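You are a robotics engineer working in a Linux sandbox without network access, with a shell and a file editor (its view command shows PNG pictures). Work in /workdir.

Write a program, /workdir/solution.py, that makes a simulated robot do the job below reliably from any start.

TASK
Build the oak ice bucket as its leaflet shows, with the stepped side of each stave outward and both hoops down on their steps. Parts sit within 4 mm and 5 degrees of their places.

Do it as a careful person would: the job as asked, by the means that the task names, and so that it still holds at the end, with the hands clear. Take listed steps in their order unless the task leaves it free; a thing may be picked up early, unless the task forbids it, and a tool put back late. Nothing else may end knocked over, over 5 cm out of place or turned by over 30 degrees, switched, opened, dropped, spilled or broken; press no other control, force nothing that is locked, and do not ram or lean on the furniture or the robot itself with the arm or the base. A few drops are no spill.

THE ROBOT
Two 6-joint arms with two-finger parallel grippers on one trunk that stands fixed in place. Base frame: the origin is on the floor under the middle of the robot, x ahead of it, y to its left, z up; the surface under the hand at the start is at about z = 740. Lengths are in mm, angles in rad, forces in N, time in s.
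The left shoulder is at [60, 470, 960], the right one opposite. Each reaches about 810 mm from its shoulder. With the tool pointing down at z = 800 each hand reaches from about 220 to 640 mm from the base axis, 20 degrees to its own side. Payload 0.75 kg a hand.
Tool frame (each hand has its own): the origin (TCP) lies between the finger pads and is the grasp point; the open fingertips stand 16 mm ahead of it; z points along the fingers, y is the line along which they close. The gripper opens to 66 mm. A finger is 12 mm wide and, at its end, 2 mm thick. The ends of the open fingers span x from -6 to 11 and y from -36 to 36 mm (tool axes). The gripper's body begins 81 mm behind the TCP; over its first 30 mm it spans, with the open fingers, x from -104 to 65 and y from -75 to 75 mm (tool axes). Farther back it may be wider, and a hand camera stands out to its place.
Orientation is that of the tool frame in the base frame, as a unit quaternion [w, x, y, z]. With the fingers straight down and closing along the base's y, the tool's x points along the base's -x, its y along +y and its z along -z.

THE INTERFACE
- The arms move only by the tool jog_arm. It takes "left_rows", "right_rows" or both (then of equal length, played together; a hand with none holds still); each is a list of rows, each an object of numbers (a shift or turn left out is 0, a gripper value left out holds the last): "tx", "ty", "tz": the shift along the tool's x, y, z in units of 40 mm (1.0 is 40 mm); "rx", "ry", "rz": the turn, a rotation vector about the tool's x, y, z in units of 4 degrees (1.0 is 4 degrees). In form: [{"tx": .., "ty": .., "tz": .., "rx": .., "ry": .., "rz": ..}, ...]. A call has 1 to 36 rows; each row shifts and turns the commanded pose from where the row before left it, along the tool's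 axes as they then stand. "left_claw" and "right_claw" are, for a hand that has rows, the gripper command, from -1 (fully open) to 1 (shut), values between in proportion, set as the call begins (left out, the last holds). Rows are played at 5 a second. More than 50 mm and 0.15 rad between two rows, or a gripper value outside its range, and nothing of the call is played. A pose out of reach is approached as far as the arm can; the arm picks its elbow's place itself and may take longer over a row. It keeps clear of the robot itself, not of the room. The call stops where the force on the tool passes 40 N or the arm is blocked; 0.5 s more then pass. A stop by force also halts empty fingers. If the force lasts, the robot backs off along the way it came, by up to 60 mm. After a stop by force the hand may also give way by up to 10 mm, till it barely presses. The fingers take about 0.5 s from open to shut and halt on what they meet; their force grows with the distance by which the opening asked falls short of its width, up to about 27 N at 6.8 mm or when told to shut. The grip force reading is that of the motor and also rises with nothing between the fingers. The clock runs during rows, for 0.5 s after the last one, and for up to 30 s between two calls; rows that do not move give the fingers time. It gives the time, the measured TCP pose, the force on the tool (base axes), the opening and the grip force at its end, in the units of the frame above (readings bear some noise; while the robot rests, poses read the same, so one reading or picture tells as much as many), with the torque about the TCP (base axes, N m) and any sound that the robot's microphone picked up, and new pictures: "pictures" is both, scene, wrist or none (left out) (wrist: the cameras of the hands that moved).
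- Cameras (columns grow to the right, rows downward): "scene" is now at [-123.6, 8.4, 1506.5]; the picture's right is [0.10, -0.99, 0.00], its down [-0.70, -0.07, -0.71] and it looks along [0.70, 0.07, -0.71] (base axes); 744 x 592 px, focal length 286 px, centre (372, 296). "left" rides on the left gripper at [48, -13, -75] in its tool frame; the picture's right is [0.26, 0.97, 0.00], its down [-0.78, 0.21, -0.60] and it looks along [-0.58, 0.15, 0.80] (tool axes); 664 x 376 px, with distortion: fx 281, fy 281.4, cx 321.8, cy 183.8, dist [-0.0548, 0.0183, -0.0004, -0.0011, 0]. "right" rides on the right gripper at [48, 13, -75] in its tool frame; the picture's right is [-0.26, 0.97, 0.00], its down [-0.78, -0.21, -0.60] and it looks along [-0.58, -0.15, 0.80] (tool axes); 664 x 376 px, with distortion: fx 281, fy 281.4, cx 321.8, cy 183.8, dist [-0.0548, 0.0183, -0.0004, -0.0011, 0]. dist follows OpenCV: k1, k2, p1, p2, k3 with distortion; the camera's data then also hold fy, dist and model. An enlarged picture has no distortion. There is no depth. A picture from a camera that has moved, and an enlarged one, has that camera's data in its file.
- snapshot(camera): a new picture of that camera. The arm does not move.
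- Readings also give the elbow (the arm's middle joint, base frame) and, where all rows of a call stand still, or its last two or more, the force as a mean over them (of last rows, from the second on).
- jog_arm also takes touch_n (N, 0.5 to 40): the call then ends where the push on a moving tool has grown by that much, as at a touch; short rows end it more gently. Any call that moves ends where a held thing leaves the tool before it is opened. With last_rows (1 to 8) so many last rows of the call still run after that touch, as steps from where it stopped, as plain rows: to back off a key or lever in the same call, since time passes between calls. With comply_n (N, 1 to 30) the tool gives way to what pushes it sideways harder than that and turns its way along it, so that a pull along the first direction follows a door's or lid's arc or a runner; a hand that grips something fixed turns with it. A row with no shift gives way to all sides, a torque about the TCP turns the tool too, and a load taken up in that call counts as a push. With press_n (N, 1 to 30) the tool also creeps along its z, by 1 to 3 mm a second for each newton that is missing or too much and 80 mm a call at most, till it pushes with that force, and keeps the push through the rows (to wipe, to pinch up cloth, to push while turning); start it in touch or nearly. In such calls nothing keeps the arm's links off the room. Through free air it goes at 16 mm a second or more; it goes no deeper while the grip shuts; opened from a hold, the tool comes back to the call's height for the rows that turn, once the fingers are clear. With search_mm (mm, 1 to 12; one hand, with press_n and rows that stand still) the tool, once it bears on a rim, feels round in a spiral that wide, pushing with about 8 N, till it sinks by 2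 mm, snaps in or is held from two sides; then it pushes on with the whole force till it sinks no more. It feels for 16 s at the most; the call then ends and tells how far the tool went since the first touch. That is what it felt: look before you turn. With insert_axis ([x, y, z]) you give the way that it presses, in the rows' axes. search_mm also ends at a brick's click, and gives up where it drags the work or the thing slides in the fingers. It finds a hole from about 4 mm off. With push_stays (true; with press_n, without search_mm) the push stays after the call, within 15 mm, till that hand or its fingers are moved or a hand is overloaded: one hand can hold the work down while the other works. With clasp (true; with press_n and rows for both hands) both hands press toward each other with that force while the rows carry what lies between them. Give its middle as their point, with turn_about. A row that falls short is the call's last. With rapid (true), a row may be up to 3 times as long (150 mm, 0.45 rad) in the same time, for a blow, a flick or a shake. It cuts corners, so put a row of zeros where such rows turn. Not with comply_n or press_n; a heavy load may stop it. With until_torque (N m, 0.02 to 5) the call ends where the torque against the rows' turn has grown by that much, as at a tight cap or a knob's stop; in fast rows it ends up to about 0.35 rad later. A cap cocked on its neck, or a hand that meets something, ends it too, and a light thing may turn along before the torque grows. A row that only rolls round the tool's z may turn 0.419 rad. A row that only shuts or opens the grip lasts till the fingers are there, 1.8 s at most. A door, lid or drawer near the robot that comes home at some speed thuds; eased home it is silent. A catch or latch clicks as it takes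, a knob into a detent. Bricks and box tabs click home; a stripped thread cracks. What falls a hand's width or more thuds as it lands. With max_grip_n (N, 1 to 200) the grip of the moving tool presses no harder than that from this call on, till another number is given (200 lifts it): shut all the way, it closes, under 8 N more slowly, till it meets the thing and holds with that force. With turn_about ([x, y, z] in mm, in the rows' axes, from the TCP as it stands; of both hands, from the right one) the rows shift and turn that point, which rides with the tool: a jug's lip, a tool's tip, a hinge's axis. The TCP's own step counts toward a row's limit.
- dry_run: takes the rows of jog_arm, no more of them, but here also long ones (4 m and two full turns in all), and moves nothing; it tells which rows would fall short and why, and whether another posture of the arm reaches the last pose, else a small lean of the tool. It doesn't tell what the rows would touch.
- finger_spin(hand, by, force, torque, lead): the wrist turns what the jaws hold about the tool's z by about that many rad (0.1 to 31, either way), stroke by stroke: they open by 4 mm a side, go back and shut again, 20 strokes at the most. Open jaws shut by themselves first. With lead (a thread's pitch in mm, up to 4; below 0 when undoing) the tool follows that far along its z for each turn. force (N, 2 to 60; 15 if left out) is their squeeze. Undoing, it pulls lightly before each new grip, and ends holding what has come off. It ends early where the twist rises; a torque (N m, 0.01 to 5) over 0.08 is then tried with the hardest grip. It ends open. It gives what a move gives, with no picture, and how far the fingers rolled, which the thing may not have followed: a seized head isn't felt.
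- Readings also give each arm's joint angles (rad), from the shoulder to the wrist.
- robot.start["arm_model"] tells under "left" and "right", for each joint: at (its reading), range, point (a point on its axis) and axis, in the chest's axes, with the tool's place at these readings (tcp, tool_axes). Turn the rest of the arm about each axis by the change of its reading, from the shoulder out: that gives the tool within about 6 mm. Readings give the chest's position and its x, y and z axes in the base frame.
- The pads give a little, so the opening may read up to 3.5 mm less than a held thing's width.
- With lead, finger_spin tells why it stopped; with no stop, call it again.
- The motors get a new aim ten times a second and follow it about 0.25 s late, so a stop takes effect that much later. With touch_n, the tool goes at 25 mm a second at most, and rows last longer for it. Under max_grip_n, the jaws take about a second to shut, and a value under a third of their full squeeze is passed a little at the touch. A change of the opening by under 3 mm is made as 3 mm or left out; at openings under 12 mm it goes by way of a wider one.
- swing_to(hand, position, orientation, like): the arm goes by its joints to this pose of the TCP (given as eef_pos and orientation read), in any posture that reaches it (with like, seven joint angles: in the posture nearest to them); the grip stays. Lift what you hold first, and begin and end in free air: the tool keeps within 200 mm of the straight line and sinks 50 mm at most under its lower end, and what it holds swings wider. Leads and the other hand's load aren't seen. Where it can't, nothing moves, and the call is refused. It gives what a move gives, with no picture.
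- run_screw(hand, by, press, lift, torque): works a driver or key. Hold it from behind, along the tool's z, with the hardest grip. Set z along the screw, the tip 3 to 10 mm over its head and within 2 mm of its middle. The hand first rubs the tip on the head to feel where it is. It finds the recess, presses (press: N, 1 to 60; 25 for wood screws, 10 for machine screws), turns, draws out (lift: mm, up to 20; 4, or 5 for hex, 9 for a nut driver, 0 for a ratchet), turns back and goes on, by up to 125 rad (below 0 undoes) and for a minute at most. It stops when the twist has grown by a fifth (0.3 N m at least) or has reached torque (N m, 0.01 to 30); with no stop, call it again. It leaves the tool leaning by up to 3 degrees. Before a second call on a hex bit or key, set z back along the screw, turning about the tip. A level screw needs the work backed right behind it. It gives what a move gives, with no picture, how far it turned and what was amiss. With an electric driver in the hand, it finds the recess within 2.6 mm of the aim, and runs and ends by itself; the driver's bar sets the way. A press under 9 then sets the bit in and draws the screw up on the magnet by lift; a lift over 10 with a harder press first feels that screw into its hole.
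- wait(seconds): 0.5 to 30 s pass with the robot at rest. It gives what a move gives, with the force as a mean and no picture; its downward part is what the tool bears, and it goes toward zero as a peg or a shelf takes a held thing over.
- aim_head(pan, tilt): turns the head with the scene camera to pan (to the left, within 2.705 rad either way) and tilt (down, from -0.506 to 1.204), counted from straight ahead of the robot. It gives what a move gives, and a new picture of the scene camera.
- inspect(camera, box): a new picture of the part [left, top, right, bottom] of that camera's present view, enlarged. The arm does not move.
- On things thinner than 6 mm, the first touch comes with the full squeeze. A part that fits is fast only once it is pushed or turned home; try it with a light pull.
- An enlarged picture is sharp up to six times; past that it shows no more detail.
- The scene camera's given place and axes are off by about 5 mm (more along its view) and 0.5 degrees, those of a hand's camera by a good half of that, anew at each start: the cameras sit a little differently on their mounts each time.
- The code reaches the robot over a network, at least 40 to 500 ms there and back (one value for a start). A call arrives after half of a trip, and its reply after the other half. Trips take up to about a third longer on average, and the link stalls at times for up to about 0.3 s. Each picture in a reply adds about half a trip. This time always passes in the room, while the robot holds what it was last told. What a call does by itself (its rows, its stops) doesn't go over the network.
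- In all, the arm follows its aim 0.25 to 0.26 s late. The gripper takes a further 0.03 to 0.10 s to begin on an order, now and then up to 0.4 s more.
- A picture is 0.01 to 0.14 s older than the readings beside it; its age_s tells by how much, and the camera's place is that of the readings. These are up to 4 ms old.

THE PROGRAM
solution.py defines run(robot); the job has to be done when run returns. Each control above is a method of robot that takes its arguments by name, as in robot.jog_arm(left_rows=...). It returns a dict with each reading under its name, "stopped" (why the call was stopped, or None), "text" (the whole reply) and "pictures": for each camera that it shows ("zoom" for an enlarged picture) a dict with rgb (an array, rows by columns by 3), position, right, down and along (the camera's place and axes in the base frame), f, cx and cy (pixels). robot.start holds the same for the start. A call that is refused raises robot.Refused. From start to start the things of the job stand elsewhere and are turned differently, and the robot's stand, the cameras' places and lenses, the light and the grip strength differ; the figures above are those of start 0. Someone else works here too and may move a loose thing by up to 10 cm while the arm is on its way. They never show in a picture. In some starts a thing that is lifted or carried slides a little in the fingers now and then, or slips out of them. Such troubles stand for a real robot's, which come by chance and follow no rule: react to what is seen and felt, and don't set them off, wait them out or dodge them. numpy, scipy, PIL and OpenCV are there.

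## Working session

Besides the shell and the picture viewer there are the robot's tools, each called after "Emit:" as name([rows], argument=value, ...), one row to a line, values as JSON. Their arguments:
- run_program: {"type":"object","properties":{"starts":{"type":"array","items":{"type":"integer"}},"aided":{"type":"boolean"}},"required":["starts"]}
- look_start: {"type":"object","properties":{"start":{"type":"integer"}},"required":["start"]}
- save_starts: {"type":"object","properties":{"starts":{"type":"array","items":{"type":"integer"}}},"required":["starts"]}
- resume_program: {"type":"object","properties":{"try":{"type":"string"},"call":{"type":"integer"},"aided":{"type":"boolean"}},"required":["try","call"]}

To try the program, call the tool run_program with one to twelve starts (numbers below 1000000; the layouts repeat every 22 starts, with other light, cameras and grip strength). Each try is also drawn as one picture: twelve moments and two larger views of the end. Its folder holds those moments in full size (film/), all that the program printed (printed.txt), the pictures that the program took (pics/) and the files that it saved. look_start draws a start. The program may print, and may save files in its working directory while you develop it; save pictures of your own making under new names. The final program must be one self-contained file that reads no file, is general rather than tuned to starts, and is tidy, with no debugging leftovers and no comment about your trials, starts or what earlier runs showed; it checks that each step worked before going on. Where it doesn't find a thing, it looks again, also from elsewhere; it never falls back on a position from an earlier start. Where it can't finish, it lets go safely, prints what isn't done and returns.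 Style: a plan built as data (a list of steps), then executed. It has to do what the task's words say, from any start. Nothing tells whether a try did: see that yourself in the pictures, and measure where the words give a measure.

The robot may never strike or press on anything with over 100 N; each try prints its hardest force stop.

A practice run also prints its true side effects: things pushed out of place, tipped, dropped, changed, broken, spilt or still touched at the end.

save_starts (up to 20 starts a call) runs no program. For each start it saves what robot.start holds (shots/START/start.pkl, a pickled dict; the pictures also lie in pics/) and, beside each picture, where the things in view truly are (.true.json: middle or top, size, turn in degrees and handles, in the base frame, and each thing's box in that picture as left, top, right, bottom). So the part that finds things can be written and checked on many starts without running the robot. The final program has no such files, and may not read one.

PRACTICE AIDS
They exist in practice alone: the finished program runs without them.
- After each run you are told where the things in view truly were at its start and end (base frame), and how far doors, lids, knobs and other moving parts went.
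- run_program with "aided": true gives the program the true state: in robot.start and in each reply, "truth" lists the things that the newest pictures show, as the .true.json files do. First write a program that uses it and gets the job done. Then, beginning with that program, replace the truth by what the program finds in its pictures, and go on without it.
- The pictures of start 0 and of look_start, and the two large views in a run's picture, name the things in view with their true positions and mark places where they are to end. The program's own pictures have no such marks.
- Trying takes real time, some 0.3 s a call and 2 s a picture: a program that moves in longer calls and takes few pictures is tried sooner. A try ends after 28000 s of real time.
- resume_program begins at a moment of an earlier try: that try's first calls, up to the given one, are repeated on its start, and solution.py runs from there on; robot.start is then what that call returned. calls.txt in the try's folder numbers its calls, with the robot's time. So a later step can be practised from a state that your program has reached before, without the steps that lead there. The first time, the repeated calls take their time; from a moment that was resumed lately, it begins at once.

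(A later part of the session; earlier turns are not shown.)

```bash
cd /workdir; cat src/p10_geometry.py | sed -n 1,60p; cat src/p20_vision.py; cat dev/ed.py; cat dev/t_lean5.py
```

```text
"""Builds the oak ice bucket: twelve staves, two hoops, the liner and the lid.

Lengths are in mm, angles in rad, poses are 4 x 4 matrices in the base frame.
"""
import collections
import contextlib
import copy
import functools
import itertools
from dataclasses import dataclass, replace

import cv2
import numpy as np
from scipy.spatial import ConvexHull, cKDTree
from scipy.spatial.transform import Rotation

# ---------------------------------------------------------------- geometry

UP = np.array([0.0, 0.0, 1.0])
SHUFFLER = np.random.default_rng(0)


def rot(vector):
    return cv2.Rodrigues(np.asarray(vector, float))[0]


def rot_x(angle):
    return rot([angle, 0, 0])


def rot_y(angle):
    return rot([0, angle, 0])


def rot_z(angle):
    return rot([0, 0, angle])


def rotvec(R):
    return Rotation.from_matrix(R).as_rotvec()


def frame(R=None, origin=(0, 0, 0)):
    T = np.eye(4)
    T[:3, 3] = origin
    if R is not None:
        T[:3, :3] = R
    return T


def shift(x=0.0, y=0.0, z=0.0):
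    return frame(None, (x, y, z))


def inv(T):
    return frame(T[:3, :3].T, -T[:3, :3].T @ T[:3, 3])


def apply(T, points):
    return np.asarray(points, float) @ T[:3, :3].T + T[:3, 3]
from p10_geometry import *
# ------------------------------------------------------------ edge matching

BINS = 16


def edge_kernel(angle):
    y, x = np.mgrid[-7:8, -7:8]
    across = x * np.cos(angle) + y * np.sin(angle)
    along = y * np.cos(angle) - x * np.sin(angle)
    kernel = across * np.exp(-0.5 * (across / 0.8) ** 2 - 0.5 * (along / 2.6) ** 2)
    return np.float32(kernel / (kernel * across).sum())


KERNELS = [edge_kernel(k * np.pi / BINS) for k in range(BINS)]


def peak_offset(before, peak, after):
    return 0.5 * (before - after) / np.minimum(before - 2 * peak + after, -1e-9)


def given_pose(picture):
    U, _, V = np.linalg.svd(np.c_[picture["right"], picture["down"], picture["along"]])
    return frame(U @ V, picture["position"])


class Camera:
    """A pinhole camera at a pose."""

    def __init__(self, picture, pose):
        self.height, self.width = picture["rgb"].shape[:2]
        self.f = picture["f"]
        self.centre = np.array([picture["cx"], picture["cy"]]) - 0.5
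        self.pose = pose

    @property
    def eye(self):
        return self.pose[:3, 3]

    def project(self, points):
        X = apply(inv(self.pose), points)
        return X[..., :2] / np.maximum(X[..., 2:], 5) * self.f + self.centre

    def rays(self, pixels):
        flat = (np.asarray(pixels) - self.centre) / self.f
        return unit(np.concatenate([flat, np.ones(flat.shape[:-1] + (1,))], -1) @ self.pose[:3, :3].T)

    def on_plane(self, pixels, z):
        rays = self.rays(pixels)
        return self.eye + rays * ((z - self.eye[2]) / np.minimum(rays[..., 2], -1e-3))[..., None]

    def scale(self, point):
        """Pixels to the millimetre at a point."""
        return self.f / ((point - self.eye) @ self.pose[:3, 2])

    def depths(self, hulls):
        """For every second pixel, how far off the nearest of these convex bodies is."""
        depth = np.full(((self.height + 1) // 2, (self.width + 1) // 2), np.inf, np.float32)
        for hull in hulls:
            local = apply(inv(self.pose), hull)
            pixels = self.project(hull) / 2
            low, high = np.clip([pixels.min(0), pixels.max(0) + 2], 0, depth.shape[::-1]).astype(int)
            if local[:, 2].max() < 5 or (low == high).any():
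                continue
            u, v = (np.float32((2 * np.arange(low[n], high[n]) + 0.5 - self.centre[n]) / self.f) for n in (0, 1))
            enter, leave = np.float32(1), np.float32(1e4)
            for a, b, c, d in sides(local):
                slope = a * u + (b * v + c)[:, None]
                cross = -d / np.where(slope == 0, 1e-9, slope)
                enter = np.where(slope < 0, np.maximum(enter, cross), enter)
                leave = np.where(slope < 0, leave, np.minimum(leave, cross))
            patch = depth[low[1]:high[1], low[0]:high[0]]
            np.minimum(patch, enter, out=patch, where=enter < leave)
        return depth


class View(Camera):
    """An undistorted picture reduced to its sharp edges; `hiders` are bodies that hide what lies behind them."""

    def __init__(self, picture, pose, hiders=()):
        super().__init__(picture, pose)
        self.rgb = picture["rgb"]
        self.given = given_pose(picture)
        self.depth = self.depths(hiders)
        self.hidden = np.isfinite(self.depth).repeat(2, 0).repeat(2, 1)[:self.height, :self.width]
        self._find_edges()
        self._index_edges()
        self.edge_depth = self.depth[self.pixel[:, 1] // 2, self.pixel[:, 0] // 2]
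        self.clear = np.isinf(self.edge_depth)

    def behind(self, hulls):
        """This view, knowing that these bodies hide what lies behind them."""
        view = copy.copy(self)
        view.depth = np.minimum(self.depth, self.depths(hulls))
        return view

    def moved(self, motion):
        view = copy.copy(self)
        view.pose = motion @ self.pose
        return view

    def besides(self, shape, T):
        """This view without what a thing hides, and without the thing's own edges."""
        view = self.behind(shape.placed(T))
        match = Match(self, shape, T[None])
        seen = match.length[0] > 0
        if seen.any():
            samples = np.c_[match.x[0], match.y[0]][seen]
            normals = np.c_[match.nx[0], match.ny[0]][seen]
            scale = match.scale[0, seen].mean()
            distance, near = cKDTree(samples).query(self.place, k=4, distance_upper_bound=4 * scale + 1)
            near = np.minimum(near, len(samples) - 1)
            across = np.abs(((self.place[:, None] - samples[near]) * normals[near]).sum(-1))
            parallel = np.abs((self.normal[:, None] * normals[near]).sum(-1)) > 0.95
            own = (np.isfinite(distance) & parallel & (across < 0.8 + 0.7 * scale)).any(1)
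            view.weight = np.where(own, 0.2 * self.weight, self.weight)
        return view

    def _find_edges(self):
        grey = np.sqrt(np.float32(self.rgb) @ np.float32([0.35, 0.5, 0.15]) + 12)
        response = np.array([cv2.filter2D(grey, -1, kernel) for kernel in KERNELS])
        noise = 1.48 * np.median(np.abs(response[2::4, ::3, ::3]))
        strong = np.maximum(response.max(0), -response.min(0)) > max(2 * noise, 0.02)
        y, x = np.array(np.nonzero(strong[5:-5, 5:-5])) + 5
        size = np.abs(response[:, y, x])
        k, n = size.argmax(0), np.arange(len(x))
        peak, sign = size[k, n], np.sign(response[k, y, x])
        angle = (k + peak_offset(size[k - 1, n], peak, size[(k + 1) % BINS, n])) * np.pi / BINS

        def beside(across, along=0):
            u = x + across * np.cos(angle) - along * np.sin(angle)
            v = y + across * np.sin(angle) + along * np.cos(angle)
            i, j = v.astype(int), u.astype(int)
            u, v = u - j, v - i
            return sign * ((response[k, i, j] * (1 - u) + response[k, i, j + 1] * u) * (1 - v)
                           + (response[k, i + 1, j] * (1 - u) + response[k, i + 1, j + 1] * u) * v)

        before, after = beside(-1), beside(1)
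        crest = (peak >= before) & (peak > after)
        x, y, k, peak, sign, angle, before, after = (
            a[crest] for a in (x, y, k, peak, sign, angle, before, after))
        flanks = np.array([beside(-2.2), beside(2.2)])
        sharpness = (peak - np.maximum(0, np.minimum(flanks, peak).mean(0))) / np.hypot(2.6 * noise, 0.07)
        halo = (flanks.min(0) < -3.5 * peak) | (np.minimum(beside(0, -3), beside(0, 3)) < 0.25 * peak)
        weight = sharpness ** 3 / (1 + sharpness ** 3) * ~halo
        keep = np.nonzero(weight > max(0.35, np.sort(weight)[-60000:].min(initial=1)))[0]
        normal = np.c_[np.cos(angle), np.sin(angle)]
        place = np.c_[x, y] + normal * peak_offset(before, peak, after)[:, None]
        # Edge 0 stands for "none near".
        self.pixel = np.r_[[[0, 0]], np.c_[x, y][keep]]
        self.place = np.float32(np.r_[[[-999, -999]], place[keep]])
        self.normal = np.float32(np.r_[[[1, 0]], normal[keep]])
        self.angle, self.weight, self.contrast = (
            np.float32(np.r_[0, a[keep]]) for a in (angle % np.pi, weight, peak))

    def _index_edges(self):
        self.nearest = np.zeros((BINS, self.height, self.width), np.uint16)
        self.density = np.zeros((BINS, self.height // 4 + 1, self.width // 4 + 1), np.float32)
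        for k in range(BINS):
            parallel = np.abs((self.angle * BINS / np.pi - k + BINS / 2) % BINS - BINS / 2) < 1.25
            parallel[0] = True
            edges = np.nonzero(parallel)[0]
            x, y = self.pixel[edges].T
            blank = np.ones((self.height, self.width), np.uint8)
            blank[y, x] = 0
            labels = cv2.distanceTransformWithLabels(blank, cv2.DIST_L2, 3, labelType=cv2.DIST_LABEL_PIXEL)[1]
            self.nearest[k] = np.r_[0, edges][labels]
            np.add.at(self.density[k], (y // 4, x // 4), self.weight[edges] / 16)
            self.density[k] = cv2.GaussianBlur(self.density[k], (0, 0), 2.5)


class Shape:
    """Samples along a solid's edges, with a table of the directions from which each is seen.

    A line is (points, window); a window (nx, ny, nz, low, high) limits the cosine between
    that normal and the way to the eye. Edges that fall within `merge` mm count as one.
    The hulls hide edges too, unless other bodies are given for `hiding`.
    """

    def __init__(self, lines, hulls, step=4.0, merge=0.0, hiding=None):
        samples, windows = [], []
        for points, window in lines:
            for a, b in itertools.pairwise(np.array(points, float)):
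                count = max(1, round(norm(b - a) / step))
                samples += [np.r_[a + (b - a) * (i + 0.5) / count, unit(b - a), norm(b - a) / count]
                            for i in range(count)]
                windows += [window or (0, 0, 0, -1, 1)] * count
        samples, windows = np.float32(samples), np.float32(windows)
        self.points, self.tangents, self.lengths = samples[:, :3].copy(), samples[:, 3:6].copy(), samples[:, 6]
        self.hulls = [np.array(hull, float) for hull in hulls]
        turn, tilt = (np.mgrid[-36:36, 0:60].reshape(2, -1) + 0.5) * [[np.pi / 36], [np.pi / 60]]
        ways = np.float32(np.c_[np.cos(turn) * np.sin(tilt), np.sin(turn) * np.sin(tilt), np.cos(tilt)])
        facing = ways @ windows[:, :3].T
        seen = (facing > windows[:, 3]) & (facing < windows[:, 4])
        for hull in self.hulls if hiding is None else hiding:
            seen &= self._misses(hull, ways)
        self.seen = np.float32(seen)
        if merge:
            self.seen /= 1 + self._doubles(ways, step, merge)
        self.seen = np.float16(self.seen)

    def _misses(self, hull, ways):
        enter = np.full((len(ways), len(self.points)), 0.3, np.float32)
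        leave = np.full_like(enter, 1e4)
        for plane in sides(hull):
            slope = ways @ plane[:3]
            slope[np.abs(slope) < 1e-5] = 1e-5
            cross = -(self.points @ plane[:3] + plane[3] + 0.12) / slope[:, None]
            enter[slope < 0] = np.maximum(enter[slope < 0], cross[slope < 0])
            leave[slope > 0] = np.minimum(leave[slope > 0], cross[slope > 0])
        return enter >= leave

    def _doubles(self, ways, step, merge):
        apart = self.points[:, None] - self.points
        along = np.abs((apart * self.tangents).sum(2))
        i, j = np.nonzero((np.abs(self.tangents @ self.tangents.T) > 0.9) & (along < 0.75 * step)
                          & (norm(apart) < 40) & (norm(np.cross(apart, self.tangents)) > 0.3))
        doubles = np.zeros_like(self.seen)
        for a, b in zip(i, j):
            gap = (ways @ np.cross(self.tangents[a], apart[a, b])) ** 2
            gap /= np.maximum(1 - (ways @ self.tangents[a]) ** 2, 1e-3)
            overlap = min(1, 0.35 * (self.lengths[a] + self.lengths[b]) / (along[a, b] + 0.5 * step))
            doubles[:, a] += self.seen[:, b] * np.exp(-gap / merge ** 2) * overlap
        return doubles

    def visible(self, eyes):
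        d = eyes[:, None] - self.points
        turn = np.minimum((np.arctan2(d[..., 1], d[..., 0]) + np.pi) * (36 / np.pi), 71).astype(int)
        tilt = np.minimum(np.arctan2(np.hypot(d[..., 0], d[..., 1]), d[..., 2]) * (60 / np.pi), 59).astype(int)
        return np.float32(self.seen[turn * 60 + tilt, np.arange(len(self.points))])

    def placed(self, T):
        return [apply(T, hull) for hull in self.hulls]


class Assembly(Shape):
    """Shapes matched as one; a part is (shape, pose, how much its edges count)."""

    def __init__(self, parts):
        self.parts = parts
        self.points = np.float32(np.concatenate([apply(T, shape.points) for shape, T, _ in parts]))
        self.tangents = np.float32(np.concatenate([shape.tangents @ T[:3, :3].T for shape, T, _ in parts]))
        self.lengths = np.concatenate([shape.lengths * share for shape, _, share in parts])
        self.hulls = [hull for shape, T, _ in parts for hull in shape.placed(T)]

    def visible(self, eyes):
        return np.concatenate([shape.visible(apply(inv(T), eyes)) for shape, T, _ in self.parts], 1)


class Match:
    """A shape at n poses, projected into a view; each sample paired with the nearest like edge."""

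    def __init__(self, view, shape, poses):
        self.view = view
        M = np.float32(inv(view.pose) @ poses)
        back = M[:, :3, :3].transpose(0, 2, 1)
        self.lever = shape.points @ back
        X, D = self.lever + M[:, None, :3, 3], shape.tangents @ back
        depth = np.maximum(X[..., 2], 10)
        self.u, self.v, self.scale = X[..., 0] / depth, X[..., 1] / depth, np.float32(view.f) / depth
        du, dv = D[..., 0] - self.u * D[..., 2], D[..., 1] - self.v * D[..., 2]
        length = np.hypot(du, dv) + 1e-6
        self.nx, self.ny = -dv / length, du / length
        self.x = self.u * np.float32(view.f) + np.float32(view.centre[0])
        self.y = self.v * np.float32(view.f) + np.float32(view.centre[1])
        i = np.clip(self.y + 0.5, 0, view.height - 1).astype(int)
        j = np.clip(self.x + 0.5, 0, view.width - 1).astype(int)
        k = np.rint(np.arctan2(self.ny, self.nx) * (BINS / np.pi)).astype(int) % BINS
        self.cell = k, i // 4, j // 4
        self.visible = shape.visible(-(back @ M[:, :3, 3:])[..., 0])
        inside = ((i > 5) & (i < view.height - 6) & (j > 5) & (j < view.width - 6)
                  & (depth < view.depth[i // 2, j // 2] + 3))
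        self.length = self.visible * inside * shape.lengths * np.minimum(length, 1)
        edge = view.nearest[k, i, j]
        dx, dy = view.place[edge, 0] - self.x, view.place[edge, 1] - self.y
        self.error = dx * self.nx + dy * self.ny
        self.miss = self.error ** 2 + 0.5 * np.maximum(np.abs(dy * self.nx - dx * self.ny) - 1.5, 0) ** 2
        self.strength = view.weight[edge] * (depth < view.edge_depth[edge] + 3)

    def normal_equations(self, sigma):
        """Robust least squares for a nudge of each pose, with edges trusted to sigma mm."""
        variance = np.maximum((sigma * self.scale) ** 2, 0.6)
        weight = 0.1 * self.length * self.strength / variance / (1 + self.miss / variance) ** 2
        slope = np.stack([self.nx, self.ny, -self.nx * self.u - self.ny * self.v], -1) * self.scale[..., None]
        R = np.float32(self.view.pose[:3, :3].T)
        J = np.concatenate([slope @ R, np.cross(self.lever, slope) @ R], -1)
        weighted = (J * weight[..., None]).transpose(0, 2, 1)
        return weighted @ J, (weighted @ self.error[..., None])[..., 0]

    def hits(self, sigma):
        return self.strength * np.exp(-0.5 * self.miss / np.maximum(sigma * self.scale, 0.7) ** 2)

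    def score(self, sigma):
        """Log odds that the edges come from the shape and not from chance."""
        chance = np.minimum(self.view.density[self.cell] * 2.5 * np.maximum(sigma * self.scale, 0.7) + 0.06, 1)
        return (self.length * np.log(0.45 + 0.55 * self.hits(sigma) / chance)).sum(-1)


ROUGH = (20, 20, 20, 0.3, 0.3, 0.3)
LOOSE = (8, 8, 8, 0.2, 0.2, 0.2)
CLOSE = (3, 3, 3, 0.01, 0.01, 0.015)
LEVEL = (8, 8, 0.01, 1e-5, 1e-5, 0.1)
FINE = (2, 1.2, 0.8, 0.5, 0.4, 0.3)


def refine(views, shape, poses, sigmas=FINE, freedom=LOOSE):
    """The poses drawn onto the edges, by no more than about `freedom`."""
    stiffness, moved = 1 / np.square(freedom), np.zeros((len(poses), 6))
    for sigma in sigmas:
        H, b = np.diag(stiffness), -stiffness * moved
        for view in views:
            dH, db = Match(view, shape, poses).normal_equations(sigma)
            H, b = H + dH, b + db
        step = np.linalg.solve(H, b[..., None])[..., 0]
        poses, moved = nudge(poses, step), moved + step
    return poses


def score(views, shape, poses, sigma=0.4):
    return sum(Match(view, shape, poses).score(sigma) for view in views)


def support(views, shape, T):
    """The share of a shape's visible edges that the views show at this pose."""
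    matches = [Match(view, shape, T[None]) for view in views]
    return sum((m.length * m.hits(0.5)).sum() for m in matches) / (40 + sum(m.length.sum() for m in matches))


def fit(views, shape, guess, spread, tries=24, rounds=2, freedom=LOOSE):
    """The best pose within about `spread` of the guess, and its score."""
    rng = np.random.default_rng(0)
    for n in range(rounds):
        jumps = rng.normal(size=(tries, 6)) * spread * np.linspace(0, 1, tries)[:, None] / (1 + n)
        poses = refine(views, shape, nudge(np.repeat(guess[None], tries, 0), jumps), freedom=freedom)
        scores = score(views, shape, poses)
        guess = poses[scores.argmax()]
    return guess, scores.max()


def shortlist(views, shape, poses, freedom=LOOSE, count=40):
    """The likeliest of many poses, drawn onto the edges."""
    rough = np.concatenate([score(views, shape, part, 2.0) for part in np.array_split(poses, len(poses) // 300 + 1)])
    return refine(views, shape, poses[np.argsort(-rough)[:count]], (3,) + FINE, freedom)


def search(views, shape, poses, freedom=LOOSE, count=40):
    """The best pose near any of many."""
    poses = shortlist(views, shape, poses, freedom, count)
    return poses[score(views, shape, poses).argmax()]
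def sub(f,a,b,n=1):
    f='/workdir/src/'+f if '/' not in f else f
    s=open(f).read(); assert s.count(a)==n,(f,a,s.count(a)); open(f,'w').write(s.replace(a,b))
def func(f,name,new):
    """replace a top-level def/class"""
    import re
    f='/workdir/src/'+f; s=open(f).read()
    m=re.search(r'^(def|class) %s\b.*?(?=\n\n\n|\n*\Z)'%name,s,re.S|re.M); assert m,name
    open(f,'w').write(s[:m.start()]+new.strip('\n')+s[m.end():])
from t_lean import *
for run in ('024_start37','024_start39','024_start46'):
    tr=open(f'/workdir/runs/{run}/trace.txt').read().split('\n'); i=[n for n,l in enumerate(tr) if 'FAULT' in l and 'liner' in l][0]; cf=int(tr[i].split()[0])
    ins=[int(l.split()[0]) for l in open(f'/workdir/runs/{run}/calls.txt') if 'inspect' in l]; c0=[c for c in ins if c>cf and all(c+k in ins for k in range(4))][0]
    f=[f for f in fits(run) if f['who']=='part_on_bucket' and f['views'][0][0]>cf][0]
    ck=max(int(x[:-4]) for x in os.listdir(f'/workdir/runs/{run}/ck') if int(x[:-4])<c0); rig,bench,_=undump(M,open(f'/workdir/runs/{run}/ck/{ck}.pkl','rb')); part=M.LINER
    groups=[[view(run,*x) for x in f['views']]]+[[M.View(p,M.given_pose(p)@rig.head_error)] for p in (pic(run,c0+k) for k in range(4))]
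    for vs in groups:
        vs=[v.besides(M.LID.shape,bench.rounds['lid']).besides(M.RACK,bench.rack) for v in bench.besides_bucket(vs)]
        T=M.find_leaning(vs,part,bench.ground); print(run,len(vs),None if T is None else (T[:3,3],T[:3,2],[(round(float(M.support([v],part.shape,T)),2),int(M.score([v],part.shape,T[None])[0])) for v in vs]))
```

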